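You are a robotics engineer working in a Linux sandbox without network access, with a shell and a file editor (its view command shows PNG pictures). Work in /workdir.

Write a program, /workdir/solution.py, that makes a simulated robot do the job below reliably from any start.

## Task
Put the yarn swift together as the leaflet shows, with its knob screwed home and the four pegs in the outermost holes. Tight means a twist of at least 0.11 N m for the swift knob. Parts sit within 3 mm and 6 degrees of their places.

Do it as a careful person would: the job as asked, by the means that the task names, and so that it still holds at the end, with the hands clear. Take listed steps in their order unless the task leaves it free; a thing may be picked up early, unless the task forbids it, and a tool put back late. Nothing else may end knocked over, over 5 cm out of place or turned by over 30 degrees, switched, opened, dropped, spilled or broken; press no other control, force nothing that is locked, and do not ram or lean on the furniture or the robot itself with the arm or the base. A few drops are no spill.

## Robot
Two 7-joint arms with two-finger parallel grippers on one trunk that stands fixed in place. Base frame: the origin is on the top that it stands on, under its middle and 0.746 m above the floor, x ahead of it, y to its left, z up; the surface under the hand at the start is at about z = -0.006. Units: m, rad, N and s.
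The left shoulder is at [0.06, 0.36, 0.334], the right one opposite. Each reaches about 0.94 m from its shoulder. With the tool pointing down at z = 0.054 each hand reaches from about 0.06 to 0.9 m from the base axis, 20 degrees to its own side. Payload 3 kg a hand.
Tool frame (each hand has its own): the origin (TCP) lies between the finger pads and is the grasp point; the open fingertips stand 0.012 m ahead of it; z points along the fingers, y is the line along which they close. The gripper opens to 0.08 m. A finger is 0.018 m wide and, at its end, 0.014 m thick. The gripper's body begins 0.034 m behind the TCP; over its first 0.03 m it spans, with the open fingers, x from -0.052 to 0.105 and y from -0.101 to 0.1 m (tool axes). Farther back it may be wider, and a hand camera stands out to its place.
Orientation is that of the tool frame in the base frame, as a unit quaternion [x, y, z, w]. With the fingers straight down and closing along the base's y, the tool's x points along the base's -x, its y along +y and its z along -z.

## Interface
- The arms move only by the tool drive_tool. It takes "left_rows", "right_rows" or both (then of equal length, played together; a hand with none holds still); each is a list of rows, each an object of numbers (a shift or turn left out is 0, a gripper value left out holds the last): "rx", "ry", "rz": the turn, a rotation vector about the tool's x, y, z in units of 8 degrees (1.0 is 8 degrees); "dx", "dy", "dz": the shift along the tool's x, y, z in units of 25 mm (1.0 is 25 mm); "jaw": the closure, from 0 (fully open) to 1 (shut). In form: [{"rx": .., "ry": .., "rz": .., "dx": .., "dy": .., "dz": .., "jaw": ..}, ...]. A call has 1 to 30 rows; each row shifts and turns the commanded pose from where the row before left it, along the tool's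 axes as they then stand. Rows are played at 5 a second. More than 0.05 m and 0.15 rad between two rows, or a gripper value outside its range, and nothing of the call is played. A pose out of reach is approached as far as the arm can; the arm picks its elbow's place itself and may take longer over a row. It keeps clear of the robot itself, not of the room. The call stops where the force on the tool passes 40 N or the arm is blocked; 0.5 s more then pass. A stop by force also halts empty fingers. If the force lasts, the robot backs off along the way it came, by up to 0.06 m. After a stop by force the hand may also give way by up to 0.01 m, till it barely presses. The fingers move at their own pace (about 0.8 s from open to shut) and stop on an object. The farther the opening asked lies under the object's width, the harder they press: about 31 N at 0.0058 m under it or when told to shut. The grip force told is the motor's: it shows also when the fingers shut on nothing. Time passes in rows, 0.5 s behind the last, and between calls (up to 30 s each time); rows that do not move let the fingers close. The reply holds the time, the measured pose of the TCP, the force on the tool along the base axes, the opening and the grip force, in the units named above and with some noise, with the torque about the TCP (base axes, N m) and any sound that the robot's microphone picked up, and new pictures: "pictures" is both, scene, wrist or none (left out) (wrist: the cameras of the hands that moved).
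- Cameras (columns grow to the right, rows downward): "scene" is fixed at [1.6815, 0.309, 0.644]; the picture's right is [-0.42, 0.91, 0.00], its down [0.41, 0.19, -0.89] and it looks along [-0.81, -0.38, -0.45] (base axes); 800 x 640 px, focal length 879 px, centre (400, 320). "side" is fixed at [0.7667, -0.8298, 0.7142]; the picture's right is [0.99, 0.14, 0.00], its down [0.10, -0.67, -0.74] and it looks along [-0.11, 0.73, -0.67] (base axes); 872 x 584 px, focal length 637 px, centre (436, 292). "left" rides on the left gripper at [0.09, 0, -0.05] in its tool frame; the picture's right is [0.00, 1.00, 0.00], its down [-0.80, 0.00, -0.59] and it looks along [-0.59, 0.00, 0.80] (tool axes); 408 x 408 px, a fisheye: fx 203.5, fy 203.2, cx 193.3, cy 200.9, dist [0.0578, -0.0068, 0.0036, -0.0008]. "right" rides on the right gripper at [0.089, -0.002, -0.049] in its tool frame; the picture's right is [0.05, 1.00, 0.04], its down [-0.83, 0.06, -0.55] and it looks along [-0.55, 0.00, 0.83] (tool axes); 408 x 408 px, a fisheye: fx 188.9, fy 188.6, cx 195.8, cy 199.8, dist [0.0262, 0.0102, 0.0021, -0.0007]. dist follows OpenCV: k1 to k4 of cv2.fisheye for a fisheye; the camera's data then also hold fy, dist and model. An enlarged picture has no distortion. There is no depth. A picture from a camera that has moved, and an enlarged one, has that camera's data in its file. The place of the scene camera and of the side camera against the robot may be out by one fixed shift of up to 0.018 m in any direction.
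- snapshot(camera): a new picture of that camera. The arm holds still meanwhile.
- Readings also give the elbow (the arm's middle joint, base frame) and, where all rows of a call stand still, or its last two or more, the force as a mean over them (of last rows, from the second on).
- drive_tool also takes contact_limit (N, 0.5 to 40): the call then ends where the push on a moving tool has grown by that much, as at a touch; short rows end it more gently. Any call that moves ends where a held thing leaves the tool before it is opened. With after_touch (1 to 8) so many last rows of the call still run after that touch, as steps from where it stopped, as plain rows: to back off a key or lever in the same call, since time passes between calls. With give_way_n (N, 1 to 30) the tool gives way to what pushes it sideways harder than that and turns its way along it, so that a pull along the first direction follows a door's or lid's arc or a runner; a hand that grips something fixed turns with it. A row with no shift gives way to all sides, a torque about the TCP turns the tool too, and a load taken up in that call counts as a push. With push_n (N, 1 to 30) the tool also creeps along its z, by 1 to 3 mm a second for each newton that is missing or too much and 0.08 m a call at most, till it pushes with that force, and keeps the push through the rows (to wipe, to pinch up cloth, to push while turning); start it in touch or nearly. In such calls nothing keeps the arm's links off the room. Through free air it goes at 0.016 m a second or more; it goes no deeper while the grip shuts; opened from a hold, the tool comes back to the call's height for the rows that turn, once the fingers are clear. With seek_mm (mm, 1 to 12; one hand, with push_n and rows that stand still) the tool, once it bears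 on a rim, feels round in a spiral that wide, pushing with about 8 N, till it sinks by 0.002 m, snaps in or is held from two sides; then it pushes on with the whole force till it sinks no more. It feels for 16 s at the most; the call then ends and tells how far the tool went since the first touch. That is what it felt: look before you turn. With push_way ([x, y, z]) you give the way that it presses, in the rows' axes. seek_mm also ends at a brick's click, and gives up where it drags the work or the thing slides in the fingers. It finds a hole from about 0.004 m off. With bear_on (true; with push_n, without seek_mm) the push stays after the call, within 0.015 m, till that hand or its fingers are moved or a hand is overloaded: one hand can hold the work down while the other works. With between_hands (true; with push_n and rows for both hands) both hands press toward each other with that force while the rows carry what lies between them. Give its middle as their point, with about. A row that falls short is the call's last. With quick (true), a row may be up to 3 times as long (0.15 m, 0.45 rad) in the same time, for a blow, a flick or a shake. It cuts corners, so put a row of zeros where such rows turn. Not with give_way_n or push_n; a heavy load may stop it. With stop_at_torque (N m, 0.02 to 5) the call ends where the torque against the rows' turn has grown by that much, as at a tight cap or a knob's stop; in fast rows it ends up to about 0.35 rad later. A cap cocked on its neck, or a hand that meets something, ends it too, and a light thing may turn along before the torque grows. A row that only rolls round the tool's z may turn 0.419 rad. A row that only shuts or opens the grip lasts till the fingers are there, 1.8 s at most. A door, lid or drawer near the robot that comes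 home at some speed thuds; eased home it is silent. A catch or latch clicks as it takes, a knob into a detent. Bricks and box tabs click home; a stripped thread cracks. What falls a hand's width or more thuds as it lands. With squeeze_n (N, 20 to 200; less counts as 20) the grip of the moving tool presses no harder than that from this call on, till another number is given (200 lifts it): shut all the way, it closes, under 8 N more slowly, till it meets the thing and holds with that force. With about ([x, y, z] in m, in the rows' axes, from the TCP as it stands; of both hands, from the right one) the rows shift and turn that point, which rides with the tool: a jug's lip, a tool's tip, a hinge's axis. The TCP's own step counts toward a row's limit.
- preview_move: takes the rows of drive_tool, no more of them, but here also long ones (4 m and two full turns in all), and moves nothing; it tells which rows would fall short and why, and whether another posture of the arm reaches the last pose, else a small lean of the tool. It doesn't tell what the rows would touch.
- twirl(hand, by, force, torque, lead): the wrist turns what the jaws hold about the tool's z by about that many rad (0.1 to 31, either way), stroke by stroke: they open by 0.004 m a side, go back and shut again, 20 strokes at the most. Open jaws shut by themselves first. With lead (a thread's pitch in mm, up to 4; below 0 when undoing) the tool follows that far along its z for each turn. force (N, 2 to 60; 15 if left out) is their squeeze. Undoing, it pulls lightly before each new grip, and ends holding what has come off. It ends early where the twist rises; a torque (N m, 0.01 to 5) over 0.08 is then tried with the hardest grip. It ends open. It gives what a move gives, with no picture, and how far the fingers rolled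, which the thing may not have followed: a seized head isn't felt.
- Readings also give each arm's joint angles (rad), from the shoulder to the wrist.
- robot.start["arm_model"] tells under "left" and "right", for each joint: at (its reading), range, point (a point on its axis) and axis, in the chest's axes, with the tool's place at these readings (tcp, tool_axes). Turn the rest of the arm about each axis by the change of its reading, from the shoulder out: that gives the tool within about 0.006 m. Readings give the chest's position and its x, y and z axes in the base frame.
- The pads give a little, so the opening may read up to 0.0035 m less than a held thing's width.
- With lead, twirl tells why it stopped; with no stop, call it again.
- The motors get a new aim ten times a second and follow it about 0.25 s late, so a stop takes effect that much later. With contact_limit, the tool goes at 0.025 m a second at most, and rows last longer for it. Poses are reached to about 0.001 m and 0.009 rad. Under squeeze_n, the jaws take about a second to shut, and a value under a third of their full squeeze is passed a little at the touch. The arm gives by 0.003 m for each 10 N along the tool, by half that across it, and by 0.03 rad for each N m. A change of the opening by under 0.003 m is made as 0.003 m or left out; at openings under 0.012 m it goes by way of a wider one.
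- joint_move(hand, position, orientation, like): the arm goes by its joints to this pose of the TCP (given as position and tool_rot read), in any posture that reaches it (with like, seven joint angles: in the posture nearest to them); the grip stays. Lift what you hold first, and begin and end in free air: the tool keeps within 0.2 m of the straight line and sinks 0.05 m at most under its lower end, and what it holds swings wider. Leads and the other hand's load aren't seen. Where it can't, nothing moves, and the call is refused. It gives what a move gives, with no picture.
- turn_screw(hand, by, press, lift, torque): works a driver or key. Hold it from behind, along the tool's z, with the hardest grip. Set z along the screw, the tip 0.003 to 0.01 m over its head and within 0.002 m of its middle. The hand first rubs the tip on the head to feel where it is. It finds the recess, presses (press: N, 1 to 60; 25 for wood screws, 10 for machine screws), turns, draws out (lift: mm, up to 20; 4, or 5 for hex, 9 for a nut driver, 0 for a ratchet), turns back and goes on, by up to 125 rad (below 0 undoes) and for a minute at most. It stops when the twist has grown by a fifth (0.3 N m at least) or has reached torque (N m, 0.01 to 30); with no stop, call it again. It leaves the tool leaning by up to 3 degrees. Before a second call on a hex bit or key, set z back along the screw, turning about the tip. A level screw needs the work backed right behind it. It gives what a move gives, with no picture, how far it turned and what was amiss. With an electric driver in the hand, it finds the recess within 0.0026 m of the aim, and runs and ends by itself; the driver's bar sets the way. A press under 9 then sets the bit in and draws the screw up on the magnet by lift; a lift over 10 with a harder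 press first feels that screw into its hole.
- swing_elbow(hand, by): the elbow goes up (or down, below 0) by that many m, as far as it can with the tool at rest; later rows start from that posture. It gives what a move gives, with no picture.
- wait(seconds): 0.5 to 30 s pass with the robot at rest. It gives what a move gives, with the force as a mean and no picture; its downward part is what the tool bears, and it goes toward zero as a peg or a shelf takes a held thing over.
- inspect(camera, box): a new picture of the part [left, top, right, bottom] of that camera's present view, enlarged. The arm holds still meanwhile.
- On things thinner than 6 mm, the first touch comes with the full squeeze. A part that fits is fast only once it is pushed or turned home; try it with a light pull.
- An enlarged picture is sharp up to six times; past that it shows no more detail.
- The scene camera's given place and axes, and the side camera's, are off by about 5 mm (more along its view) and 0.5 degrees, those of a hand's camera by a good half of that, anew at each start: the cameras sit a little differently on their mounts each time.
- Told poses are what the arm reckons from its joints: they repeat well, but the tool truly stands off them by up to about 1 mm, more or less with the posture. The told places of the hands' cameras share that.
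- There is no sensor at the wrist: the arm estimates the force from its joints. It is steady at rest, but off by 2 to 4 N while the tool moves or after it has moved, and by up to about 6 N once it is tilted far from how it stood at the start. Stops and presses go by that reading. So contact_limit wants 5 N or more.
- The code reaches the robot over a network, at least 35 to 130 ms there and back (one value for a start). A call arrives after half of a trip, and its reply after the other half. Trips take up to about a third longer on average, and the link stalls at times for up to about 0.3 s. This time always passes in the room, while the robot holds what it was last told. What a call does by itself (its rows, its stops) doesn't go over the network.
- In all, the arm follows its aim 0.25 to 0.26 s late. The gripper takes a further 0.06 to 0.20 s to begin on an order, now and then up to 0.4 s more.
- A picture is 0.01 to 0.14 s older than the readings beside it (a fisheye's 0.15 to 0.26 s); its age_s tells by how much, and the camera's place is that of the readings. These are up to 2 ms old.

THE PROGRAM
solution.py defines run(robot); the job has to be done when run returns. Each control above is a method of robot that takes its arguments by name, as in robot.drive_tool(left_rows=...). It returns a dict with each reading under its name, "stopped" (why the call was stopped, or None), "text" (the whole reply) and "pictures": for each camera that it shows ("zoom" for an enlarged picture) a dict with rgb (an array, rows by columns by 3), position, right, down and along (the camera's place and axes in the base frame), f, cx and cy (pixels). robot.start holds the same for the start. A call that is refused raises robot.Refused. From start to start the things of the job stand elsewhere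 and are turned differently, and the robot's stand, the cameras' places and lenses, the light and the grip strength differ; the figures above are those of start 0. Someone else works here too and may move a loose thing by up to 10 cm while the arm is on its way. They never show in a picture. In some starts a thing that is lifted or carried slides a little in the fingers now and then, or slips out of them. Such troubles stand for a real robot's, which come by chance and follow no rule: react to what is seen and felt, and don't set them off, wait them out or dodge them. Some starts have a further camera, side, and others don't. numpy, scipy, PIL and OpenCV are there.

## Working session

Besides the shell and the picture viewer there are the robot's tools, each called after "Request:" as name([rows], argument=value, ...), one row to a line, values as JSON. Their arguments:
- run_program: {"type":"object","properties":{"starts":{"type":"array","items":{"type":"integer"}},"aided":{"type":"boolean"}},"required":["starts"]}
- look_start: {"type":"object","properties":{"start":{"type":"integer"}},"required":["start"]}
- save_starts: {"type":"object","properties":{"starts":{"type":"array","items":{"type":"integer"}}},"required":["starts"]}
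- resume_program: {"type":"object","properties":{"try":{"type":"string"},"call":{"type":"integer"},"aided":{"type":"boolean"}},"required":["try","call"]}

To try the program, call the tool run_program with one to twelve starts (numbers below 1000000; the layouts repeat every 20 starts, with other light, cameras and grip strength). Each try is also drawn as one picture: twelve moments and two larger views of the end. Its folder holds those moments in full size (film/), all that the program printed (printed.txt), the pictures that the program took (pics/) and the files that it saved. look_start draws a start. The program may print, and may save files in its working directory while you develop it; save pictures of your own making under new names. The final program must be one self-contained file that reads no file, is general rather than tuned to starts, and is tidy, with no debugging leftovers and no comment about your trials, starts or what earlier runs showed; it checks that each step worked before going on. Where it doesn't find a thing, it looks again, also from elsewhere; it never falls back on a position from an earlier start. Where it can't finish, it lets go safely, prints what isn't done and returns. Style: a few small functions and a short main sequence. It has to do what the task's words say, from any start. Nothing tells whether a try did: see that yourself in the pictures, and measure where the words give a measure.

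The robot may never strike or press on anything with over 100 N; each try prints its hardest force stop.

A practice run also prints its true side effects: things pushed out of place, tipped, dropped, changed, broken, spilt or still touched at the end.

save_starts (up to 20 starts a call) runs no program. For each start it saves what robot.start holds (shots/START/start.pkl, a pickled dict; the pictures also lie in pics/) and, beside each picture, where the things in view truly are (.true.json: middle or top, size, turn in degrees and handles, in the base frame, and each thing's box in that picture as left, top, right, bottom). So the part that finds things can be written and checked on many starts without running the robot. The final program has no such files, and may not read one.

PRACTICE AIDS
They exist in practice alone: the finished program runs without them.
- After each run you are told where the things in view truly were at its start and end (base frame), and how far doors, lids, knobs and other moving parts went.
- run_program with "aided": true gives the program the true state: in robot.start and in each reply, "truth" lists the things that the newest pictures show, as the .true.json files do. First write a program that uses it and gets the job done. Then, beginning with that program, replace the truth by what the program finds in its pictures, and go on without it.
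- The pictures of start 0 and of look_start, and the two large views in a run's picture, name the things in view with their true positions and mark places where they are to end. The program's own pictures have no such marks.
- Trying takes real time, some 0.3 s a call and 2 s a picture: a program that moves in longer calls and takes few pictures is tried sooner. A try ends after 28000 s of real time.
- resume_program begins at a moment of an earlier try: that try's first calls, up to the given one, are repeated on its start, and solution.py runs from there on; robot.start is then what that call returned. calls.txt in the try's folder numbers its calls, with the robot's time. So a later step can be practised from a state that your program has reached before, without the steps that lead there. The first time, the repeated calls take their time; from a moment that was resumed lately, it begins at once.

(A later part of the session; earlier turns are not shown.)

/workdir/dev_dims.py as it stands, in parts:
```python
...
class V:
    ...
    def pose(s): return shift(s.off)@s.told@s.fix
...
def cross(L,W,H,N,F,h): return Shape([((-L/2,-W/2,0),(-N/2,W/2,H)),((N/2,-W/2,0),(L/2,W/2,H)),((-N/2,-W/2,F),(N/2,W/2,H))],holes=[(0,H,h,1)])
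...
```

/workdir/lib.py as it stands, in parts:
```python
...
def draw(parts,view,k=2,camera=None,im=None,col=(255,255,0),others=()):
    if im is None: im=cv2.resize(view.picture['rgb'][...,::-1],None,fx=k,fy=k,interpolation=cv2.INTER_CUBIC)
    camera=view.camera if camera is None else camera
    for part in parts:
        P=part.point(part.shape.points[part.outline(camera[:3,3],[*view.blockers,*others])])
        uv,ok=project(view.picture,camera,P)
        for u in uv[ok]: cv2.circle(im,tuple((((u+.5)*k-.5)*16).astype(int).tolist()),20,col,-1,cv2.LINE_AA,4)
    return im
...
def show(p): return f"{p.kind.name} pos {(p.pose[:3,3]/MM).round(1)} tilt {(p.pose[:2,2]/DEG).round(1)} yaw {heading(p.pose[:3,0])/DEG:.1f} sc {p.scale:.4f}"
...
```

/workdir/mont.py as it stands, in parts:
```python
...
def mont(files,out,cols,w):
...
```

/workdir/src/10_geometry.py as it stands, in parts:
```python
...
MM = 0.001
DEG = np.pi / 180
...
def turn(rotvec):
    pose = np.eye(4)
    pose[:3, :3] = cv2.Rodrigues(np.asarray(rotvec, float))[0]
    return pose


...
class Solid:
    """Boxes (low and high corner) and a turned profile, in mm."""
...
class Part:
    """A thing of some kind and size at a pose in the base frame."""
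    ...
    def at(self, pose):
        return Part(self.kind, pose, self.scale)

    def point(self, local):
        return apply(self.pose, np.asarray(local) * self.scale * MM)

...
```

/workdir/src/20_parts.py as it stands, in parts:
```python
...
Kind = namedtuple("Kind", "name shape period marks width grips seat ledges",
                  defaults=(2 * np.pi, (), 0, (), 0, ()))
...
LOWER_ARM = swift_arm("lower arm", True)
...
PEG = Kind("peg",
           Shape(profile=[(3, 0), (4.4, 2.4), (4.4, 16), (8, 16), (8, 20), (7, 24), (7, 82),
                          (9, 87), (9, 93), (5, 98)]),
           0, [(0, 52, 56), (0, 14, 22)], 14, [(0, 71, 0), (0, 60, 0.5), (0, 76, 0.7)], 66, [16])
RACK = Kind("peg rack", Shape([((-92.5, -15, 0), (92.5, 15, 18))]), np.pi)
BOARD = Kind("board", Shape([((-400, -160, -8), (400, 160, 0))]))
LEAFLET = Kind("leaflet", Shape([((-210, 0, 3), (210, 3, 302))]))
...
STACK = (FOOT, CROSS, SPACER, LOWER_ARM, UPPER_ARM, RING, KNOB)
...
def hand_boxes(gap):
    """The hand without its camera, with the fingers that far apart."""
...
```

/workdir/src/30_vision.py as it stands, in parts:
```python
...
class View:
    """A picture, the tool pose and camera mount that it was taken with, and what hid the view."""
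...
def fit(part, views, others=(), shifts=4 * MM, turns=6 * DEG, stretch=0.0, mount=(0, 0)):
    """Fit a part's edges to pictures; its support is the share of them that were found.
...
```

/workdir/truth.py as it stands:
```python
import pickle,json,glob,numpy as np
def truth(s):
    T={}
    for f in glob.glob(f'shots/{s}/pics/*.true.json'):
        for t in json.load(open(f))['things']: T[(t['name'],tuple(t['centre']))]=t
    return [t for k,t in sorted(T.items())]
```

```bash
cd /workdir && cat lib.py | head -60; cat mont.py; python -c "
import pickle
L,V=pickle.load(open('runs/019_start14/log.pkl','rb'))
for i in range(56,65): print(i,L[i]['kind'],L[i]['views'])
"; ls runs/019_start14/pics | wc -l; ls runs/019_start14/pics | sed -n 1,12p; ls runs/019_start14
```

```text
import glob,pickle,time,sys
for _f in sorted(glob.glob('/workdir/src/*.py')): exec(compile(open(_f).read(),_f,'exec'))
from mont import mont
from truth import truth
np.set_printoptions(suppress=True,linewidth=200)
def draw(parts,view,k=2,camera=None,im=None,col=(255,255,0),others=()):
    if im is None: im=cv2.resize(view.picture['rgb'][...,::-1],None,fx=k,fy=k,interpolation=cv2.INTER_CUBIC)
    camera=view.camera if camera is None else camera
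    for part in parts:
        P=part.point(part.shape.points[part.outline(camera[:3,3],[*view.blockers,*others])])
        uv,ok=project(view.picture,camera,P)
        for u in uv[ok]: cv2.circle(im,tuple((((u+.5)*k-.5)*16).astype(int).tolist()),20,col,-1,cv2.LINE_AA,4)
    return im
KINDS={'spindle foot':FOOT,'cross foot':CROSS,'turned spacer':SPACER,'nylon ring':RING,'swift knob':KNOB,'skein peg':PEG}
def true_part(t,scale):
    k=KINDS.get(t['name'])
    if t['name']=='swift arm': k=LOWER_ARM if t['tilt']<90 else UPPER_ARM
    if k is None: return None
    return Part(k,shift(t['centre'])@turn(Z*t['yaw']*DEG)@shift(-k.shape.bounds.mean(0)*scale*MM),scale)
def true_parts(T):
    sc=[t['size'][0]/0.8 for t in T if 'board' in t['name']][0]
    return [p for p in (true_part(t,sc) for t in T) if p]
def show(p): return f"{p.kind.name} pos {(p.pose[:3,3]/MM).round(1)} tilt {(p.pose[:2,2]/DEG).round(1)} yaw {heading(p.pose[:3,0])/DEG:.1f} sc {p.scale:.4f}"
def load_survey(s):
    d=pickle.load(open(sorted(glob.glob(f'runs/01[01]_start{s}/survey.pkl'))[-1],'rb'))
    mk=lambda p,t,m,side: View(p,t,m,[Part(Kind('hand',Solid(hand_boxes(0.08))),t)])
    return [mk(*v) for v in d['views']],[mk(*v) for v in d['whole']],d['board'],d['start']
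import cv2,sys,numpy as np
def mont(files,out,cols,w):
    ims=[]
    for f in files:
        im=cv2.imread(f) if isinstance(f,str) else f
        if im is None: continue
        im=cv2.resize(im,(w,int(im.shape[0]*w/im.shape[1])),interpolation=cv2.INTER_AREA if w<im.shape[1] else cv2.INTER_CUBIC)
        if isinstance(f,str): cv2.putText(im,f[-26:],(3,14),0,0.45,(0,255,255),1)
        ims.append(im)
    h=max(i.shape[0] for i in ims)
    rows=(len(ims)+cols-1)//cols
    M=np.zeros((rows*h,cols*w,3),np.uint8)
    for k,i in enumerate(ims): M[k//cols*h:k//cols*h+i.shape[0],k%cols*w:k%cols*w+w]=i
    cv2.imwrite(out,M)
if __name__=='__main__':
    mont(sys.argv[4:],sys.argv[1],int(sys.argv[2]),int(sys.argv[3]))
56 peg [146, 147]
57 peg [148, 149]
58 lower arm [150, 151]
59 peg [152, 153]
60 peg [154, 155]
61 peg [156, 157]
62 peg [179, 180]
63 peg [181, 182]
64 lower arm [183, 184]
1030
000_left.json
000_left.png
000_right.json
000_right.png
000_scene.json
000_scene.png
000_side.json
000_side.png
003_zoom.json
003_zoom.png
004_zoom.json
004_zoom.png
calls.txt
film
film.png
log.pkl
pics
printed.txt
solution.py
```

```bash
cd /workdir && cat > pv.py <<'E'
"""pv.py run out cols w measure-numbers... : pictures of logged measures with the fitted model drawn"""
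import sys,glob,pickle
from lib import *
def load(run):
    L,V=pickle.load(open(f'runs/{run}/log.pkl','rb'))
    files=sorted([f for f in glob.glob(f'runs/{run}/pics/*.png') if '/000_' not in f and 'scene' not in f and 'side' not in f],key=lambda f:int(f.split('/')[-1].split('_')[0]))
    def view(i):
        p,t,m,gap,side=V[i]; p=dict(p); p['rgb']=cv2.imread(files[i])[...,::-1].copy()
        return View(p,t,m,[Part(Kind('hand',Solid(hand_boxes(gap))),t)])
    return L,V,files,view
ALL={k.name:k for k in (*STACK,PEG,RACK,BOARD,LEAFLET)}
if __name__=='__main__':
    L,V,files,view=load(sys.argv[1]); print(len(V),len(files)); ims=[]
    for a in sys.argv[5:]:
        raw=a.endswith('r'); e=L[int(a.rstrip('r'))]
        for i in e['views']:
            v=view(i); im=draw([] if raw else [Part(ALL[e['kind']],e['after'],e['scale'])],v)
            cv2.putText(im,f"#{a} {files[i].split('/')[-1]}",(5,30),0,1,(0,255,255),2); ims.append(im)
    mont(ims,sys.argv[2],int(sys.argv[3]),int(sys.argv[4]))
E
python pv.py 019_start14 /tmp/a.png 3 520 59r 60r 61r
```

```text
497 497
```

View /tmp/a.png

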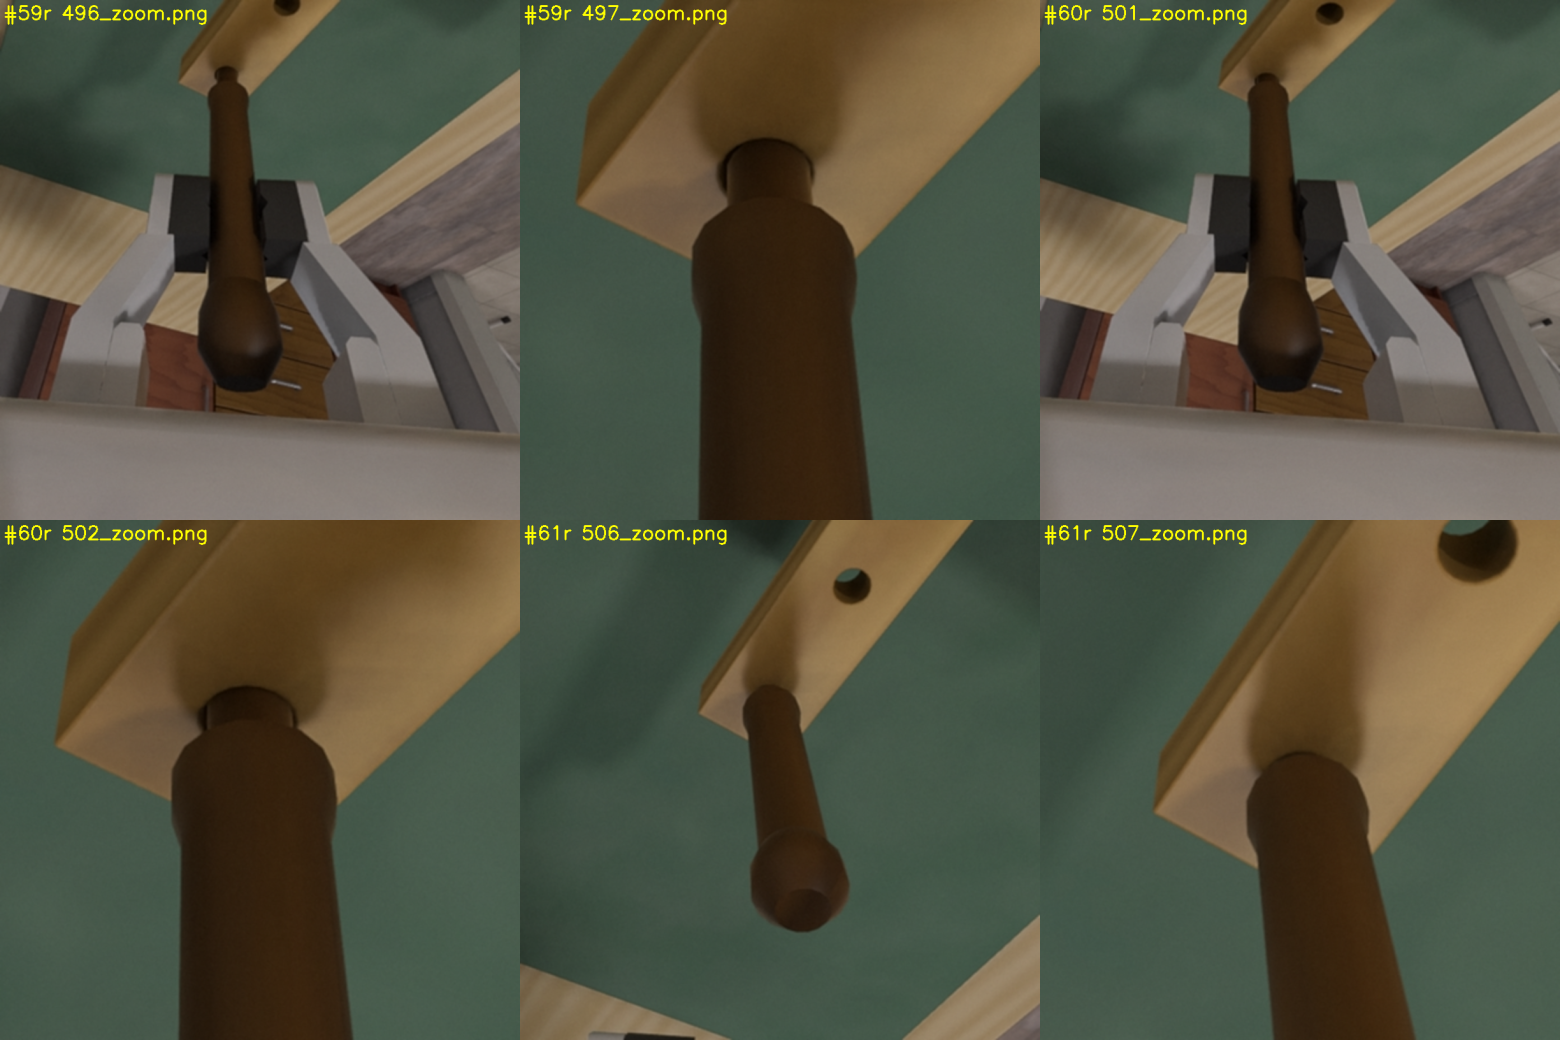

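```bash
cd /workdir && cat > /tmp/t.py <<'E'
import sys; sys.path.insert(0,'/workdir')
from pv import *
L,V,files,view=load('019_start14')
e=L[58]; arm=Part(LOWER_ARM,e['after'],e['scale']); print(show(arm), arm.point([-150,0,18])/MM)
for i in (59,60,61):
    vs=[view(j) for j in L[i]['views']]; peg=Part(PEG,L[i]['after'],e['scale'])
    fs=[]
    for t in (0,2,4,6):
        a=arm.at(arm.pose@turn(-t*DEG*Y))
        fs+=[fit(a,vs,[peg],3*MM,3*DEG) for _ in range(3)]
    for f in sorted(fs,key=lambda f:-f.support)[:3]: print(i,round(f.support,2),show(f.part),(f.part.point([-150,0,18])/MM).round(1))
E
python /tmp/t.py; sed -n 490,508p runs/019_start14/calls.txt | cut -c1-200; cat tail_mech.py | head -50
```

```text
lower arm pos [623.3 -94.8  57.6] tilt [ 0.1 -0.1] yaw 49.3 sc 0.9273 [ 532.67890539 -200.34316257   74.38867775]
59 0.88 lower arm pos [623.5 -94.8  56.9] tilt [-0.   0.1] yaw 49.3 sc 0.9273 [ 532.8 -200.2   73.8]
59 0.88 lower arm pos [623.5 -94.8  56.9] tilt [-0.   0.1] yaw 49.3 sc 0.9273 [ 532.8 -200.2   73.8]
59 0.88 lower arm pos [623.5 -94.8  56.9] tilt [-0.   0.1] yaw 49.3 sc 0.9273 [ 532.8 -200.2   73.8]
60 0.89 lower arm pos [623.7 -95.   57.1] tilt [-2.1 -2.1] yaw 49.2 sc 0.9273 [ 532.4 -200.8   66.5]
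60 0.89 lower arm pos [623.7 -95.   57.1] tilt [-2.1 -2.1] yaw 49.2 sc 0.9273 [ 532.4 -200.8   66.5]
60 0.89 lower arm pos [623.7 -95.   57.1] tilt [-2.1 -2.1] yaw 49.2 sc 0.9273 [ 532.4 -200.8   66.5]
61 0.95 lower arm pos [623.8 -94.3  57.3] tilt [ 0.  -0.1] yaw 49.3 sc 0.9273 [ 533.2 -199.8   73.7]
61 0.95 lower arm pos [623.8 -94.3  57.3] tilt [ 0.  -0.1] yaw 49.3 sc 0.9273 [ 533.2 -199.8   73.7]
61 0.95 lower arm pos [623.8 -94.3  57.3] tilt [ 0.  -0.2] yaw 49.3 sc 0.9273 [ 533.2 -199.8   73.7]
490 819.0 s inspect
491 819.1 s snapshot
492 821.6 s joint_move
493 822.6 s wait
494 822.7 s inspect
495 822.7 s inspect
496 822.8 s snapshot
497 824.1 s joint_move
498 825.1 s wait
499 825.2 s inspect
500 825.2 s inspect
501 825.3 s snapshot
502 826.6 s joint_move
503 827.7 s wait
504 827.7 s inspect
505 827.8 s inspect
506 827.8 s snapshot
507 834.2 s joint_move
508 835.3 s wait
import traceback
KINDS={'spindle foot':FOOT,'cross foot':CROSS,'turned spacer':SPACER,'nylon ring':RING,'swift knob':KNOB,'skein peg':PEG}
def from_truth(bench,TT):
    T={t['name']:t for t in TT}; b=T['green project board']; sc=b['size'][0]/0.8
    bench.board=Part(BOARD,shift([*b['centre'][:2],T['spindle foot']['foot_top_z'][0]])@turn(b['yaw']*DEG*Z),sc)
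    l=T['yarn swift leaflet']
    bench.things=[Part(LEAFLET,shift([*l['centre'][:2],l['foot_top_z'][0]])@turn(l['yaw']*DEG*Z)@shift([0,-0.098,0])@turn(-LEAFLET_LEAN*X)),Part(RACK,bench.board.pose@shift(np.array([267.5,115,0])*MM*sc),sc)]
    for t in TT:
        k=KINDS.get(t['name'])
        if t['name']=='swift arm': k=LOWER_ARM if t['tilt']<90 else UPPER_ARM
        if k: bench.things.append(Part(k,shift(t['centre'])@turn(Z*t['yaw']*DEG)@shift(-k.shape.bounds.mean(0)*sc*MM),sc))
def put(bench,part,seat):
    k=part.kind; t=_time.time(); plan=approach(bench,part,seat); hand=plan.hand
    print('==',k.name,plan.cost,plan.hand.side,(plan.grip[:3,3]/MM).round())
    take(part,plan); seat=carry(bench,hand,seat); lower(bench,hand,seat)
    if k is KNOB:
        measure_load(bench,hand); print('   knob',_delta(pose_of(seat),part.pose))
        for i in range(4):
            hand.reply=bench.robot.twirl(hand=hand.side,by=20,lead=1.25,torque=0.16); hand.aim=hand.tool
            print(hand.reply['text'],[t for t in hand.reply.get('truth',[]) if 'knob' in t['name']])
            if hand.reply['stopped']: break
    hand.rest(); let_go(hand,max(hover_height(seat),0.06)); hand.rest()
    measure(bench,part,hand.look_at(part)); print('   end',_delta(pose_of(seat),part.pose))
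    bench.swift.append(part)
def run(robot):
  try:
    bench=Bench(robot); from_truth(bench,robot.start['truth'])
    foot=bench.loose(FOOT)[0]; bench.swift=[foot]
    for h in bench.hands:
        h.drive(shift((0.40-h.aim[2,3])*Z)@h.aim); h.rest(); h.calibrate_on_pads()
    for h in bench.hands[::-1]:
        calibrate_on_foot(bench,h,foot); print('cal',_last[0].support,_delta(np.eye(4),_last[0].correction),_show(foot),foot.scale)
    for k in (CROSS,SPACER,LOWER_ARM,UPPER_ARM,RING,KNOB):
        put(bench,bench.loose(k)[0],seat_of(bench,k))
    for seat in sorted((seat_of(bench,PEG,h) for h in range(4)),key=lambda s:pose_of(s)[1,3]):
        part=min(bench.loose(PEG),key=lambda p:plan_transfer(bench.hands,p,seat,bench.obstacles(p)).cost)
        put(bench,part,seat)
    for h in bench.hands: bench.park(h)
  except Exception: traceback.print_exc(file=__import__('sys').stdout)
  dump()
```

```bash
cd /workdir && grep -n -E ' (77[5-9]|78[0-9])\.[0-9] s' runs/019_start14/calls.txt; cat > solution.py <<'E'
import numpy as np
def run(robot):
    def state(tag):
        r=robot.wait(seconds=0.6)
        s=robot.inspect(camera='left',box=[130,60,260,190])
        T=robot.snapshot(camera='scene').get('truth',[])
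        print(tag,r['left_position'],r['left_wrist_force'],r['left_moment'],r.get('sound'),[(t['name'][:9],t['centre'],t['tilt']) for t in T if 'arm' in t['name'] or 'spindle' in t['name'] or ('peg' in t['name'] and t['centre'][2]>0.07)])
        return r
    state('start')
    print([t for t in robot.snapshot(camera='scene').get('truth',[]) if 'peg' in t['name'] or 'arm' in t['name']])
    for i in range(18):
        r=robot.drive_tool(left_rows=[{'dz':0.02}]*2); print(r['stopped'],r.get('sound'))
        if state(i+1)['left_wrist_force'][2]>14: break
    robot.drive_tool(left_rows=[{'jaw':0.7}]); state('open')
    print('\n'*3000)
E
```

```text
445:445 775.1 s inspect
446:446 775.1 s inspect
447:447 776.1 s drive_tool
448:448 777.4 s drive_tool
449:449 781.6 s drive_tool
450:450 782.6 s wait
451:451 782.7 s inspect
452:452 782.7 s inspect
453:453 783.9 s drive_tool
454:454 786.0 s drive_tool
455:455 787.1 s wait
456:456 787.1 s inspect
457:457 787.2 s inspect
458:458 788.5 s drive_tool
```

Request:
resume_program(try="019_start14", call=448, aided=true)

```text
start 14: the program ran to its end; ended at 821 s after 80 calls; force stops 0; side effects: swift peg3 is still touched; picture: runs/020_start14/film.png
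truly, at the start (base frame, m): cross foot middle [0.394, -0.165, 0.008], turned 75.0 degrees; turned spacer middle [0.449, -0.296, 0.017], turned -131.0 degrees; swift arm middle [0.58, -0.269, 0.007], turned -119.0 degrees; swift arm middle [0.814, -0.008, 0.007], turned -128.0 degrees; nylon ring middle [0.441, -0.403, 0.003], turned -165.0 degrees; skein peg middle [0.675, 0.098, 0.046], turned 53.0 degrees; skein peg middle [0.699, 0.132, 0.046], turned 53.0 degrees; skein peg middle [0.724, 0.165, 0.046], turned 53.0 degrees; skein peg middle [0.749, 0.199, 0.046], turned 47.0 degrees; swift knob middle [0.716, 0.04, 0.01], turned 131.0 degrees; spindle foot middle [0.623, -0.095, 0.046], turned 53.0 degrees; green project board middle [0.649, -0.114, 0.004], turned 53.0 degrees; yarn swift leaflet middle [0.325, 0.053, 0.124], turned 51.0 degrees
truly, at the end (base frame, m): cross foot middle [0.623, -0.094, 0.01], turned -39.0 degrees; turned spacer middle [0.624, -0.094, 0.04], turned -121.0 degrees; swift arm middle [0.624, -0.094, 0.067], turned -130.0 degrees; swift arm middle [0.624, -0.094, 0.067], turned -40.0 degrees; nylon ring middle [0.624, -0.094, 0.079], turned -169.0 degrees; skein peg middle [0.675, 0.098, 0.046], turned 53.0 degrees; skein peg middle [0.7, 0.132, 0.046], turned 53.0 degrees; skein peg middle [0.725, 0.165, 0.046], turned 53.0 degrees; skein peg middle [0.536, -0.197, 0.112], turned 71.0 degrees; swift knob middle [0.623, -0.094, 0.094], turned -3.0 degrees; spindle foot middle [0.623, -0.094, 0.046], turned 49.0 degrees; green project board middle [0.65, -0.114, 0.004], turned 53.0 degrees; yarn swift leaflet middle [0.325, 0.053, 0.124], turned 51.0 degrees
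```

```bash
cd /workdir && grep . runs/020_start14/printed.txt | grep -v '^None None' | cut -c1-900
```

```text
start [0.533, -0.2007, 0.1412] [-0.2, 0.6, 1.2] [-0.19, 0.23, 0.07] None [('swift arm', [0.623, -0.095, 0.067], 0), ('swift arm', [0.623, -0.095, 0.067], 180), ('skein peg', [0.534, -0.199, 0.123], 1), ('spindle f', [0.623, -0.094, 0.046], 0)]
[{'name': 'swift arm', 'centre': [0.623, -0.095, 0.067], 'size': [0.306, 0.028, 0.017], 'yaw': -131.0, 'tilt': 0, 'foot_top_z': [0.058, 0.075]}, {'name': 'swift arm', 'centre': [0.623, -0.095, 0.067], 'size': [0.306, 0.028, 0.017], 'yaw': -41.0, 'tilt': 180, 'foot_top_z': [0.058, 0.075]}, {'name': 'skein peg', 'centre': [0.675, 0.098, 0.046], 'size': [0.017, 0.017, 0.091], 'yaw': 53.0, 'tilt': 0, 'foot_top_z': [0.001, 0.092]}, {'name': 'skein peg', 'centre': [0.7, 0.132, 0.046], 'size': [0.017, 0.017, 0.091], 'yaw': 53.0, 'tilt': 0, 'foot_top_z': [0.001, 0.092]}, {'name': 'skein peg', 'centre': [0.725, 0.165, 0.046], 'size': [0.017, 0.017, 0.091], 'yaw': 53.0, 'tilt': 0, 'foot_top_z': [0.001, 0.092]}, {'name': 'skein peg', 'centre': [0.534, -0.199, 0.123], 'size': [0.017, 0.017, 0.091], 'yaw': 71.0, 'tilt': 1, 'foot_top_z': [0.078, 0.169]}]
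1 [0.5332, -0.2006, 0.14] [-0.6, 0.6, 1.2] [-0.15, 0.15, 0.13] None [('swift arm', [0.623, -0.095, 0.067], 0), ('swift arm', [0.623, -0.095, 0.067], 180), ('skein peg', [0.534, -0.199, 0.122], 1), ('spindle f', [0.623, -0.094, 0.046], 0)]
2 [0.5328, -0.2007, 0.1392] [-0.5, 1.0, 1.3] [-0.16, 0.18, 0.11] None [('swift arm', [0.623, -0.095, 0.067], 0), ('swift arm', [0.623, -0.095, 0.067], 180), ('skein peg', [0.534, -0.199, 0.121], 1), ('spindle f', [0.623, -0.094, 0.046], 0)]
3 [0.5328, -0.2007, 0.1392] [-0.3, 0.9, 1.7] [-0.13, 0.21, 0.13] None [('swift arm', [0.623, -0.095, 0.067], 0), ('swift arm', [0.623, -0.095, 0.067], 180), ('skein peg', [0.534, -0.199, 0.121], 1), ('spindle f', [0.623, -0.094, 0.046], 0)]
4 [0.5332, -0.2005, 0.1378] [-0.1, 1.0, 1.6] [-0.17, 0.14, 0.07] None [('swift arm', [0.623, -0.095, 0.067], 0), ('swift arm', [0.623, -0.095, 0.067], 180), ('skein peg', [0.534, -0.199, 0.12], 1), ('spindle f', [0.623, -0.094, 0.046], 0)]
5 [0.5331, -0.2006, 0.1367] [-0.4, 1.2, 1.5] [-0.18, 0.1, 0.1] None [('swift arm', [0.623, -0.095, 0.067], 0), ('swift arm', [0.623, -0.095, 0.067], 180), ('skein peg', [0.534, -0.199, 0.119], 1), ('spindle f', [0.623, -0.094, 0.046], 0)]
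6 [0.5332, -0.2006, 0.1359] [-0.7, 0.9, 1.7] [-0.22, 0.08, 0.07] None [('swift arm', [0.623, -0.095, 0.067], 0), ('swift arm', [0.623, -0.095, 0.067], 180), ('skein peg', [0.534, -0.199, 0.118], 1), ('spindle f', [0.623, -0.094, 0.046], 0)]
7 [0.5329, -0.2008, 0.135] [-0.3, 0.8, 2.0] [-0.24, 0.1, 0.1] None [('swift arm', [0.623, -0.095, 0.067], 1), ('swift arm', [0.623, -0.095, 0.067], 179), ('skein peg', [0.534, -0.199, 0.117], 1), ('spindle f', [0.623, -0.094, 0.046], 0)]
8 [0.5329, -0.2005, 0.1338] [-0.1, 0.7, 1.7] [-0.21, 0.08, 0.13] None [('swift arm', [0.624, -0.095, 0.067], 1), ('swift arm', [0.623, -0.095, 0.067], 179), ('skein peg', [0.534, -0.199, 0.116], 1), ('spindle f', [0.623, -0.094, 0.046], 0)]
9 [0.533, -0.2009, 0.1325] [-0.3, 1.0, 1.6] [-0.26, 0.05, 0.12] None [('swift arm', [0.624, -0.095, 0.067], 2), ('swift arm', [0.624, -0.095, 0.067], 178), ('skein peg', [0.534, -0.199, 0.115], 1), ('spindle f', [0.623, -0.094, 0.046], 0)]
10 [0.5333, -0.2009, 0.1314] [-0.3, 1.0, 2.0] [-0.22, 0.07, 0.11] None [('swift arm', [0.624, -0.095, 0.067], 2), ('swift arm', [0.624, -0.094, 0.067], 178), ('skein peg', [0.534, -0.199, 0.114], 1), ('spindle f', [0.623, -0.094, 0.046], 0)]
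11 [0.533, -0.2008, 0.1309] [0.0, 0.9, 1.7] [-0.22, 0.14, 0.12] None [('swift arm', [0.624, -0.094, 0.067], 2), ('swift arm', [0.624, -0.094, 0.067], 178), ('skein peg', [0.534, -0.199, 0.113], 1), ('spindle f', [0.623, -0.094, 0.046], 0)]
12 [0.533, -0.2008, 0.1295] [-0.2, 0.8, 1.6] [-0.21, 0.11, 0.16] None [('swift arm', [0.624, -0.094, 0.067], 2), ('swift arm', [0.624, -0.094, 0.067], 178), ('skein peg', [0.534, -0.199, 0.112], 1), ('spindle f', [0.623, -0.094, 0.046], 0)]
13 [0.533, -0.201, 0.1287] [0.2, 0.7, 1.7] [-0.23, 0.17, 0.13] None [('swift arm', [0.624, -0.094, 0.067], 2), ('swift arm', [0.624, -0.094, 0.067], 178), ('skein peg', [0.534, -0.199, 0.111], 1), ('spindle f', [0.623, -0.094, 0.046], 0)]
14 [0.5331, -0.2009, 0.1279] [-0.1, 0.3, 2.3] [-0.16, 0.17, 0.16] None [('swift arm', [0.624, -0.094, 0.067], 3), ('swift arm', [0.624, -0.094, 0.067], 177), ('skein peg', [0.534, -0.199, 0.11], 1), ('spindle f', [0.623, -0.094, 0.046], 0)]
15 [0.5331, -0.2009, 0.1269] [-0.2, 0.5, 3.4] [-0.23, 0.15, 0.15] None [('swift arm', [0.624, -0.094, 0.067], 3), ('swift arm', [0.624, -0.094, 0.067], 177), ('skein peg', [0.534, -0.199, 0.109], 1), ('spindle f', [0.623, -0.094, 0.046], 0)]
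16 [0.5331, -0.201, 0.1264] [-0.2, 0.5, 3.9] [-0.25, 0.16, 0.16] None [('swift arm', [0.624, -0.094, 0.067], 3), ('swift arm', [0.624, -0.094, 0.067], 177), ('skein peg', [0.534, -0.2, 0.109], 1), ('spindle f', [0.623, -0.094, 0.046], 0)]
17 [0.5333, -0.201, 0.1257] [-0.3, 0.4, 4.5] [-0.24, 0.17, 0.16] None [('swift arm', [0.624, -0.094, 0.067], 4), ('swift arm', [0.624, -0.094, 0.067], 177), ('skein peg', [0.534, -0.2, 0.108], 1), ('spindle f', [0.623, -0.094, 0.046], 0)]
18 [0.5332, -0.2012, 0.1247] [-0.2, 0.4, 4.7] [-0.24, 0.16, 0.14] None [('swift arm', [0.624, -0.094, 0.067], 4), ('swift arm', [0.624, -0.094, 0.067], 176), ('skein peg', [0.534, -0.2, 0.107], 1), ('spindle f', [0.623, -0.094, 0.046], 0)]
open [0.5331, -0.201, 0.1231] [-0.1, 0.3, 2.1] [-0.17, 0.2, 0.07] None [('swift arm', [0.624, -0.094, 0.067], 1), ('swift arm', [0.624, -0.094, 0.067], 179), ('skein peg', [0.536, -0.197, 0.112], 4), ('spindle f', [0.623, -0.094, 0.046], 0)]
```

```bash
cd /workdir && cat > solution.py <<'E'
import numpy as np
from scipy.spatial.transform import Rotation as R
def run(robot):
    def state(tag):
        r=robot.wait(seconds=0.6)
        T=robot.snapshot(camera='scene').get('truth',[])
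        print(tag,r['left_position'],r['left_wrist_force'],r.get('sound'),[(t['name'][:9],t['centre'],t['tilt']) for t in T if 'arm' in t['name'] or 'spindle' in t['name'] or ('peg' in t['name'] and t['centre'][2]>0.07)])
        return r
    r=state('start'); A=R.from_quat(r['left_tool_rot']).as_matrix()
    out=np.array([-90,-106,0.]); out/=np.linalg.norm(out); w=A.T@np.cross([0,0,1],out)*2.2/8
    robot.drive_tool(left_rows=[dict(rx=w[0],ry=w[1],rz=w[2])],about=[0,0,0.065]); r=state('lean')
    A=R.from_quat(r['left_tool_rot']).as_matrix(); d=A.T@[0,0,-1.]/25
    for i in range(13):
        robot.drive_tool(left_rows=[dict(dx=d[0],dy=d[1],dz=d[2])]*2)
        state(i+1)
    robot.drive_tool(left_rows=[dict(dx=-d[0],dy=-d[1],dz=-d[2])]*7); state('up')
    robot.drive_tool(left_rows=[{'jaw':0.7}]); state('open')
    print('\n'*3000)
E
```

```text
(no output)
```

Request:
resume_program(try="019_start14", call=448, aided=true)

```text
start 14: the program ran to its end; ended at 815 s after 50 calls; force stops 0; side effects: the hand isn't clear of swift peg3; picture: runs/021_start14/film.png
truly, at the start (base frame, m): cross foot middle [0.394, -0.165, 0.008], turned 75.0 degrees; turned spacer middle [0.449, -0.296, 0.017], turned -131.0 degrees; swift arm middle [0.58, -0.269, 0.007], turned -119.0 degrees; swift arm middle [0.814, -0.008, 0.007], turned -128.0 degrees; nylon ring middle [0.441, -0.403, 0.003], turned -165.0 degrees; skein peg middle [0.675, 0.098, 0.046], turned 53.0 degrees; skein peg middle [0.699, 0.132, 0.046], turned 53.0 degrees; skein peg middle [0.724, 0.165, 0.046], turned 53.0 degrees; skein peg middle [0.749, 0.199, 0.046], turned 47.0 degrees; swift knob middle [0.716, 0.04, 0.01], turned 131.0 degrees; spindle foot middle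 [0.623, -0.095, 0.046], turned 53.0 degrees; green project board middle [0.649, -0.114, 0.004], turned 53.0 degrees; yarn swift leaflet middle [0.325, 0.053, 0.124], turned 51.0 degrees
truly, at the end (base frame, m): cross foot middle [0.623, -0.094, 0.01], turned -39.0 degrees; turned spacer middle [0.624, -0.094, 0.04], turned -121.0 degrees; swift arm middle [0.624, -0.094, 0.067], turned -131.0 degrees; swift arm middle [0.624, -0.094, 0.067], turned -41.0 degrees; nylon ring middle [0.624, -0.093, 0.079], turned -169.0 degrees; skein peg middle [0.675, 0.098, 0.046], turned 53.0 degrees; skein peg middle [0.7, 0.132, 0.046], turned 53.0 degrees; skein peg middle [0.725, 0.165, 0.046], turned 53.0 degrees; skein peg middle [0.533, -0.199, 0.108], turned 71.0 degrees; swift knob middle [0.623, -0.094, 0.094], turned -3.0 degrees; spindle foot middle [0.623, -0.094, 0.046], turned 49.0 degrees; green project board middle [0.65, -0.114, 0.004], turned 53.0 degrees; yarn swift leaflet middle [0.325, 0.053, 0.124], turned 51.0 degrees
```

```bash
cd /workdir && grep . runs/021_start14/printed.txt | grep -v '^None None' | cut -c1-400
```

```text
start [0.533, -0.2007, 0.1412] [-0.2, 0.6, 1.2] None [('swift arm', [0.623, -0.095, 0.067], 0), ('swift arm', [0.623, -0.095, 0.067], 180), ('skein peg', [0.534, -0.199, 0.123], 1), ('spindle f', [0.623, -0.094, 0.046], 0)]
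lean [0.5318, -0.202, 0.1409] [-0.6, 1.1, 1.1] None [('swift arm', [0.623, -0.095, 0.067], 0), ('swift arm', [0.623, -0.095, 0.067], 180), ('skein peg', [0.533, -0.2, 0.123], 1), ('spindle f', [0.623, -0.094, 0.046], 0)]
1 [0.5318, -0.202, 0.1397] [-0.6, 1.0, 0.7] None [('swift arm', [0.623, -0.095, 0.067], 0), ('swift arm', [0.623, -0.095, 0.067], 180), ('skein peg', [0.533, -0.2, 0.122], 1), ('spindle f', [0.623, -0.094, 0.046], 0)]
2 [0.5316, -0.202, 0.1372] [-0.2, 0.9, 0.9] None [('swift arm', [0.623, -0.095, 0.067], 0), ('swift arm', [0.623, -0.095, 0.067], 180), ('skein peg', [0.533, -0.2, 0.12], 1), ('spindle f', [0.623, -0.094, 0.046], 0)]
3 [0.5317, -0.2022, 0.1353] [-0.3, 0.9, 1.6] None [('swift arm', [0.623, -0.095, 0.067], 1), ('swift arm', [0.623, -0.095, 0.067], 179), ('skein peg', [0.533, -0.2, 0.118], 1), ('spindle f', [0.623, -0.094, 0.046], 0)]
4 [0.5314, -0.2023, 0.1332] [-0.5, 1.0, 1.7] None [('swift arm', [0.623, -0.095, 0.067], 2), ('swift arm', [0.624, -0.095, 0.067], 178), ('skein peg', [0.533, -0.2, 0.116], 1), ('spindle f', [0.623, -0.094, 0.046], 0)]
5 [0.5314, -0.2022, 0.1309] [-0.5, 0.8, 1.3] None [('swift arm', [0.624, -0.095, 0.067], 2), ('swift arm', [0.624, -0.094, 0.067], 178), ('skein peg', [0.532, -0.2, 0.113], 1), ('spindle f', [0.623, -0.094, 0.046], 0)]
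6 [0.5313, -0.2028, 0.1291] [-0.7, 1.0, 1.3] None [('swift arm', [0.624, -0.094, 0.067], 3), ('swift arm', [0.624, -0.094, 0.067], 177), ('skein peg', [0.532, -0.201, 0.111], 1), ('spindle f', [0.623, -0.094, 0.046], 0)]
7 [0.5313, -0.2027, 0.1278] [-0.8, 0.9, 2.3] None [('swift arm', [0.624, -0.095, 0.067], 3), ('swift arm', [0.624, -0.094, 0.067], 177), ('skein peg', [0.532, -0.201, 0.11], 1), ('spindle f', [0.623, -0.094, 0.046], 0)]
8 [0.5318, -0.2027, 0.1269] [-1.2, 0.6, 4.2] None [('swift arm', [0.624, -0.095, 0.067], 4), ('swift arm', [0.624, -0.094, 0.067], 177), ('skein peg', [0.533, -0.201, 0.109], 1), ('spindle f', [0.623, -0.094, 0.046], 0)]
9 [0.5315, -0.2022, 0.1252] [-1.0, 0.7, 4.6] None [('swift arm', [0.624, -0.094, 0.068], 4), ('swift arm', [0.624, -0.094, 0.067], 176), ('skein peg', [0.532, -0.2, 0.108], 1), ('spindle f', [0.623, -0.094, 0.046], 0)]
10 [0.5317, -0.2024, 0.1223] [-0.4, 1.3, 4.6] None [('swift arm', [0.624, -0.094, 0.068], 4), ('swift arm', [0.624, -0.094, 0.067], 176), ('skein peg', [0.533, -0.201, 0.105], 1), ('spindle f', [0.623, -0.094, 0.046], 0)]
11 [0.5315, -0.2016, 0.1203] [-0.9, 0.7, 4.6] None [('swift arm', [0.624, -0.094, 0.068], 4), ('swift arm', [0.624, -0.094, 0.067], 176), ('skein peg', [0.532, -0.2, 0.103], 1), ('spindle f', [0.623, -0.094, 0.046], 0)]
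12 [0.5316, -0.2022, 0.1187] [-0.7, 1.0, 5.4] None [('swift arm', [0.624, -0.094, 0.068], 4), ('swift arm', [0.624, -0.094, 0.067], 176), ('skein peg', [0.533, -0.2, 0.101], 1), ('spindle f', [0.623, -0.094, 0.046], 0)]
13 [0.5318, -0.202, 0.1176] [-0.7, 1.1, 5.5] None [('swift arm', [0.624, -0.094, 0.068], 4), ('swift arm', [0.624, -0.094, 0.067], 176), ('skein peg', [0.533, -0.2, 0.1], 1), ('spindle f', [0.623, -0.094, 0.046], 0)]
up [0.5315, -0.2018, 0.1224] [-0.9, 1.1, 0.7] None [('swift arm', [0.624, -0.094, 0.067], 1), ('swift arm', [0.624, -0.094, 0.067], 179), ('skein peg', [0.533, -0.2, 0.105], 1), ('spindle f', [0.623, -0.094, 0.046], 0)]
open [0.5314, -0.2018, 0.1224] [-0.9, 1.1, 0.6] None [('swift arm', [0.624, -0.094, 0.067], 0), ('swift arm', [0.624, -0.094, 0.067], 180), ('skein peg', [0.533, -0.199, 0.108], 1), ('spindle f', [0.623, -0.094, 0.046], 0)]
```

```bash
cd /workdir && sed -i 's|out)\*2.2/8|out)*4.7/8|; s/range(13)/range(17)/; s/\]\*7); state/]*15); state/' solution.py && grep -n -A14 '>> transfer peg' runs/019_start17/printed.txt | sed -n 1,3p; sed -n 372,386p runs/019_start17/printed.txt | cut -c1-200
```

```text
358:>> transfer peg
359->> approach peg
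360-  t788.5 jump left [718.  97. 145.] yaw 46 lean 0 gap 54.2 dq 0.01
  #64 measure True 0.95 lower arm [ 613.1 -113.2   65.4] tilt [-0.   0.1] yaw 41.1 d [-1.4   1.61 -0.23] r [ 0.04 -0.04 -5.91]
  t806.4 drive left True [ 507. -206.  167.] d [-0.18  0.03  0.26] r [ 0.06 -0.12  0.32] F [ 1.1 -0.9  1.2] gap 12.9  
  ledge 15
  t807.8 drive left True [ 507. -206.  150.] d [-0.38 -0.17 -0.34] r [-0.   -0.03 -0.1 ] F [ 0.7 -0.4  0.8] gap 12.9  
  t812.0 drive left True [ 507. -206.  143.] d [ 0.12 -0.47 -0.04] r [-0.   -0.03 -0.1 ] F [ 0.8 -0.5  0. ] gap 12.9  
  #65 measure True 0.87 peg [ 507.1 -205.9   78.4] tilt [-0.1 -0.2] yaw -109.0 d [-0.12  0.47  0.12] r [ 0.31 -0.09  0.  ]
  ledge 0
  t814.4 drive left True [ 507. -206.  135.] d [-0.11 -0.32  1.05] r [ 0.06  0.07 -0.06] F [ 0.1 -1.4  2.7] gap 12.9  
  t816.6 drive left True [ 507. -206.  132.] d [-0.41  0.18  0.75] r [ 0.12 -0.02 -0.05] F [ 1.2 -1.7  1. ] gap 12.9  
  #66 measure True 0.88 peg [ 506.4 -205.6   68.4] tilt [0.1 0.1] yaw -108.9 d [-0.3   0.09  0.32] r [-0.07  0.16 -0.  ]
  t819.0 gap 24.9 -> 25.0 grip 0.0 F [ 2.6 -1.7 -0.4] 
  t820.6 drive left True [ 507. -206.  202.] d [-0.09  0.29  0.53] r [ 0.04 -0.09 -0.01] F [ 0.7 -0.8  0.2] gap 25.0  
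  #67 measure True 0.87 peg [ 506.5 -206.3   73.4] tilt [2.8 3. ] yaw -108.9 d [ 0.15 -0.71  4.98] r [-2.89  2.77 -0.  ]
<< transfer True peg [ 506.5 -206.3   73.4] tilt [2.8 3. ] yaw -108.9 off [-0.6 -0.   6.1] cpu 2.1
Looking again, as the peg does not sit right.
```

Request:
resume_program(try="019_start14", call=448, aided=true)

```text
start 14: the program ran to its end; ended at 824 s after 62 calls; force stops 0; side effects: the hand isn't clear of swift peg3; picture: runs/022_start14/film.png
truly, at the start (base frame, m): cross foot middle [0.394, -0.165, 0.008], turned 75.0 degrees; turned spacer middle [0.449, -0.296, 0.017], turned -131.0 degrees; swift arm middle [0.58, -0.269, 0.007], turned -119.0 degrees; swift arm middle [0.814, -0.008, 0.007], turned -128.0 degrees; nylon ring middle [0.441, -0.403, 0.003], turned -165.0 degrees; skein peg middle [0.675, 0.098, 0.046], turned 53.0 degrees; skein peg middle [0.699, 0.132, 0.046], turned 53.0 degrees; skein peg middle [0.724, 0.165, 0.046], turned 53.0 degrees; skein peg middle [0.749, 0.199, 0.046], turned 47.0 degrees; swift knob middle [0.716, 0.04, 0.01], turned 131.0 degrees; spindle foot middle [0.623, -0.095, 0.046], turned 53.0 degrees; green project board middle [0.649, -0.114, 0.004], turned 53.0 degrees; yarn swift leaflet middle [0.325, 0.053, 0.124], turned 51.0 degrees
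truly, at the end (base frame, m): cross foot middle [0.623, -0.094, 0.01], turned -39.0 degrees; turned spacer middle [0.624, -0.094, 0.04], turned -121.0 degrees; swift arm middle [0.624, -0.094, 0.067], turned -130.0 degrees; swift arm middle [0.624, -0.094, 0.067], turned -40.0 degrees; nylon ring middle [0.624, -0.094, 0.079], turned -169.0 degrees; skein peg middle [0.675, 0.098, 0.046], turned 53.0 degrees; skein peg middle [0.7, 0.132, 0.046], turned 53.0 degrees; skein peg middle [0.725, 0.165, 0.046], turned 53.0 degrees; skein peg middle [0.532, -0.202, 0.106], turned 71.0 degrees; swift knob middle [0.623, -0.094, 0.094], turned -3.0 degrees; spindle foot middle [0.623, -0.094, 0.046], turned 50.0 degrees; green project board middle [0.65, -0.114, 0.004], turned 53.0 degrees; yarn swift leaflet middle [0.325, 0.053, 0.124], turned 51.0 degrees
```

```bash
cd /workdir && grep . runs/022_start14/printed.txt | grep -v '^None None' | sed "s/'swift arm', //g; s/'skein peg', /P/; s/'spindle f', /F/" | cut -c1-400
```

```text
start [0.533, -0.2007, 0.1412] [-0.2, 0.6, 1.2] None [([0.623, -0.095, 0.067], 0), ([0.623, -0.095, 0.067], 180), (P[0.534, -0.199, 0.123], 1), (F[0.623, -0.094, 0.046], 0)]
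lean [0.5297, -0.2051, 0.141] [-0.2, 1.0, 1.3] None [([0.623, -0.095, 0.067], 0), ([0.623, -0.095, 0.067], 180), (P[0.531, -0.202, 0.124], 4), (F[0.623, -0.094, 0.046], 0)]
1 [0.5294, -0.2053, 0.14] [-0.3, 0.9, 0.9] None [([0.623, -0.095, 0.067], 0), ([0.623, -0.095, 0.067], 180), (P[0.531, -0.203, 0.122], 4), (F[0.623, -0.094, 0.046], 0)]
2 [0.5296, -0.2053, 0.1374] [-0.1, 0.7, 1.0] None [([0.623, -0.095, 0.067], 0), ([0.623, -0.095, 0.067], 180), (P[0.531, -0.203, 0.12], 4), (F[0.623, -0.094, 0.046], 0)]
3 [0.5297, -0.2053, 0.1352] [-0.4, 0.8, 1.4] None [([0.623, -0.095, 0.067], 0), ([0.623, -0.095, 0.067], 180), (P[0.531, -0.203, 0.118], 4), (F[0.623, -0.094, 0.046], 0)]
4 [0.5298, -0.2055, 0.1335] [-0.4, 0.9, 1.6] None [([0.623, -0.095, 0.067], 1), ([0.623, -0.095, 0.067], 180), (P[0.531, -0.203, 0.116], 4), (F[0.623, -0.094, 0.046], 0)]
5 [0.5295, -0.2055, 0.1316] [-0.3, 1.1, 1.7] None [([0.623, -0.095, 0.067], 2), ([0.623, -0.095, 0.067], 178), (P[0.531, -0.203, 0.114], 4), (F[0.623, -0.094, 0.046], 0)]
6 [0.53, -0.2059, 0.1294] [-0.1, 1.0, 1.8] None [([0.623, -0.095, 0.067], 3), ([0.623, -0.094, 0.067], 177), (P[0.531, -0.203, 0.112], 4), (F[0.623, -0.094, 0.046], 0)]
7 [0.53, -0.206, 0.1278] [-0.6, 0.2, 2.5] None [([0.623, -0.095, 0.067], 3), ([0.623, -0.094, 0.067], 177), (P[0.531, -0.203, 0.11], 4), (F[0.623, -0.094, 0.046], 0)]
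8 [0.5299, -0.206, 0.1262] [-0.1, 0.9, 2.8] None [([0.623, -0.095, 0.067], 3), ([0.623, -0.094, 0.067], 177), (P[0.532, -0.203, 0.109], 4), (F[0.623, -0.094, 0.046], 0)]
9 [0.5302, -0.2063, 0.1245] [0.0, 1.0, 3.4] None [([0.623, -0.095, 0.067], 3), ([0.623, -0.094, 0.067], 177), (P[0.532, -0.203, 0.107], 4), (F[0.623, -0.094, 0.046], 0)]
10 [0.5307, -0.2063, 0.1227] [0.0, 1.3, 4.6] None [([0.623, -0.095, 0.067], 4), ([0.623, -0.094, 0.067], 176), (P[0.532, -0.204, 0.105], 4), (F[0.623, -0.094, 0.046], 0)]
11 [0.5307, -0.2064, 0.1215] [-0.3, 0.9, 4.7] None [([0.623, -0.095, 0.068], 4), ([0.623, -0.094, 0.067], 176), (P[0.532, -0.204, 0.104], 4), (F[0.623, -0.094, 0.046], 0)]
12 [0.5308, -0.2063, 0.1196] [-0.2, 0.8, 4.8] None [([0.623, -0.095, 0.068], 4), ([0.623, -0.094, 0.067], 176), (P[0.532, -0.204, 0.102], 4), (F[0.623, -0.094, 0.046], 0)]
13 [0.5312, -0.2067, 0.117] [-0.6, 0.8, 4.7] None [([0.623, -0.095, 0.068], 4), ([0.623, -0.094, 0.067], 176), (P[0.533, -0.204, 0.099], 4), (F[0.623, -0.094, 0.046], 0)]
14 [0.5312, -0.2064, 0.1147] [-0.6, 1.1, 4.4] None [([0.623, -0.095, 0.068], 4), ([0.623, -0.094, 0.067], 176), (P[0.533, -0.204, 0.097], 4), (F[0.623, -0.094, 0.046], 0)]
15 [0.5311, -0.2068, 0.1142] [-0.9, 1.3, 6.7] None [([0.623, -0.095, 0.068], 4), ([0.623, -0.094, 0.067], 176), (P[0.533, -0.204, 0.096], 4), (F[0.623, -0.094, 0.046], 0)]
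16 [0.5311, -0.207, 0.1132] [-0.1, 1.7, 7.9] None [([0.623, -0.095, 0.068], 4), ([0.623, -0.095, 0.067], 176), (P[0.533, -0.204, 0.096], 4), (F[0.623, -0.094, 0.046], 0)]
17 [0.5312, -0.2072, 0.1127] [-0.5, 0.6, 10.5] None [([0.623, -0.095, 0.068], 5), ([0.623, -0.095, 0.068], 176), (P[0.533, -0.204, 0.095], 4), (F[0.623, -0.094, 0.046], 0)]
up [0.5303, -0.2057, 0.1218] [-0.7, 0.3, -0.1] None [([0.623, -0.095, 0.067], 1), ([0.624, -0.094, 0.067], 180), (P[0.532, -0.203, 0.104], 4), (F[0.623, -0.094, 0.046], 0)]
open [0.5303, -0.2057, 0.1217] [-0.8, 0.0, -0.1] None [([0.624, -0.094, 0.067], 0), ([0.624, -0.094, 0.067], 180), (P[0.532, -0.202, 0.106], 4), (F[0.623, -0.094, 0.046], 0)]
```

```bash
cd /workdir && cat > solution.py <<'E'
import numpy as np
from scipy.spatial.transform import Rotation as R
def run(robot):
    def state(tag):
        r=robot.wait(seconds=0.6)
        T=robot.snapshot(camera='scene').get('truth',[])
        print(tag,r['left_position'],r['left_wrist_force'],r.get('sound'),[(t['name'][:9],t['centre'],t['tilt'],t['yaw']) for t in T if 'arm' in t['name'] or 'spindle' in t['name'] or ('peg' in t['name'] and t['centre'][2]>0.07)])
        return r
    r=state('start'); A=R.from_quat(r['left_tool_rot']).as_matrix()
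    out=np.array([-90,-106,0.]); out/=np.linalg.norm(out); w=A.T@np.cross([0,0,1],out)*0.5/8
    robot.drive_tool(left_rows=[dict(rx=w[0],ry=w[1],rz=w[2])],about=[0,0,0.065]); r=state('lean')
    A=R.from_quat(r['left_tool_rot']).as_matrix(); d=A.T@[0,0,-1.]
    def row(down,deg): return dict(zip(('dx','dy','dz','rx','ry','rz'),[*(d*down/25),*(d*deg/8)]))
    for i in range(13):
        robot.drive_tool(left_rows=[row(0.3,a) for a in (5,5,-5,-5,-5,-5,5,5)])
        state(i+1)
    robot.drive_tool(left_rows=[row(-1,0)]*13); state('up')
    robot.drive_tool(left_rows=[{'jaw':0.7}]); state('open')
    print('\n'*3000)
E
```

```text
(no output)
```

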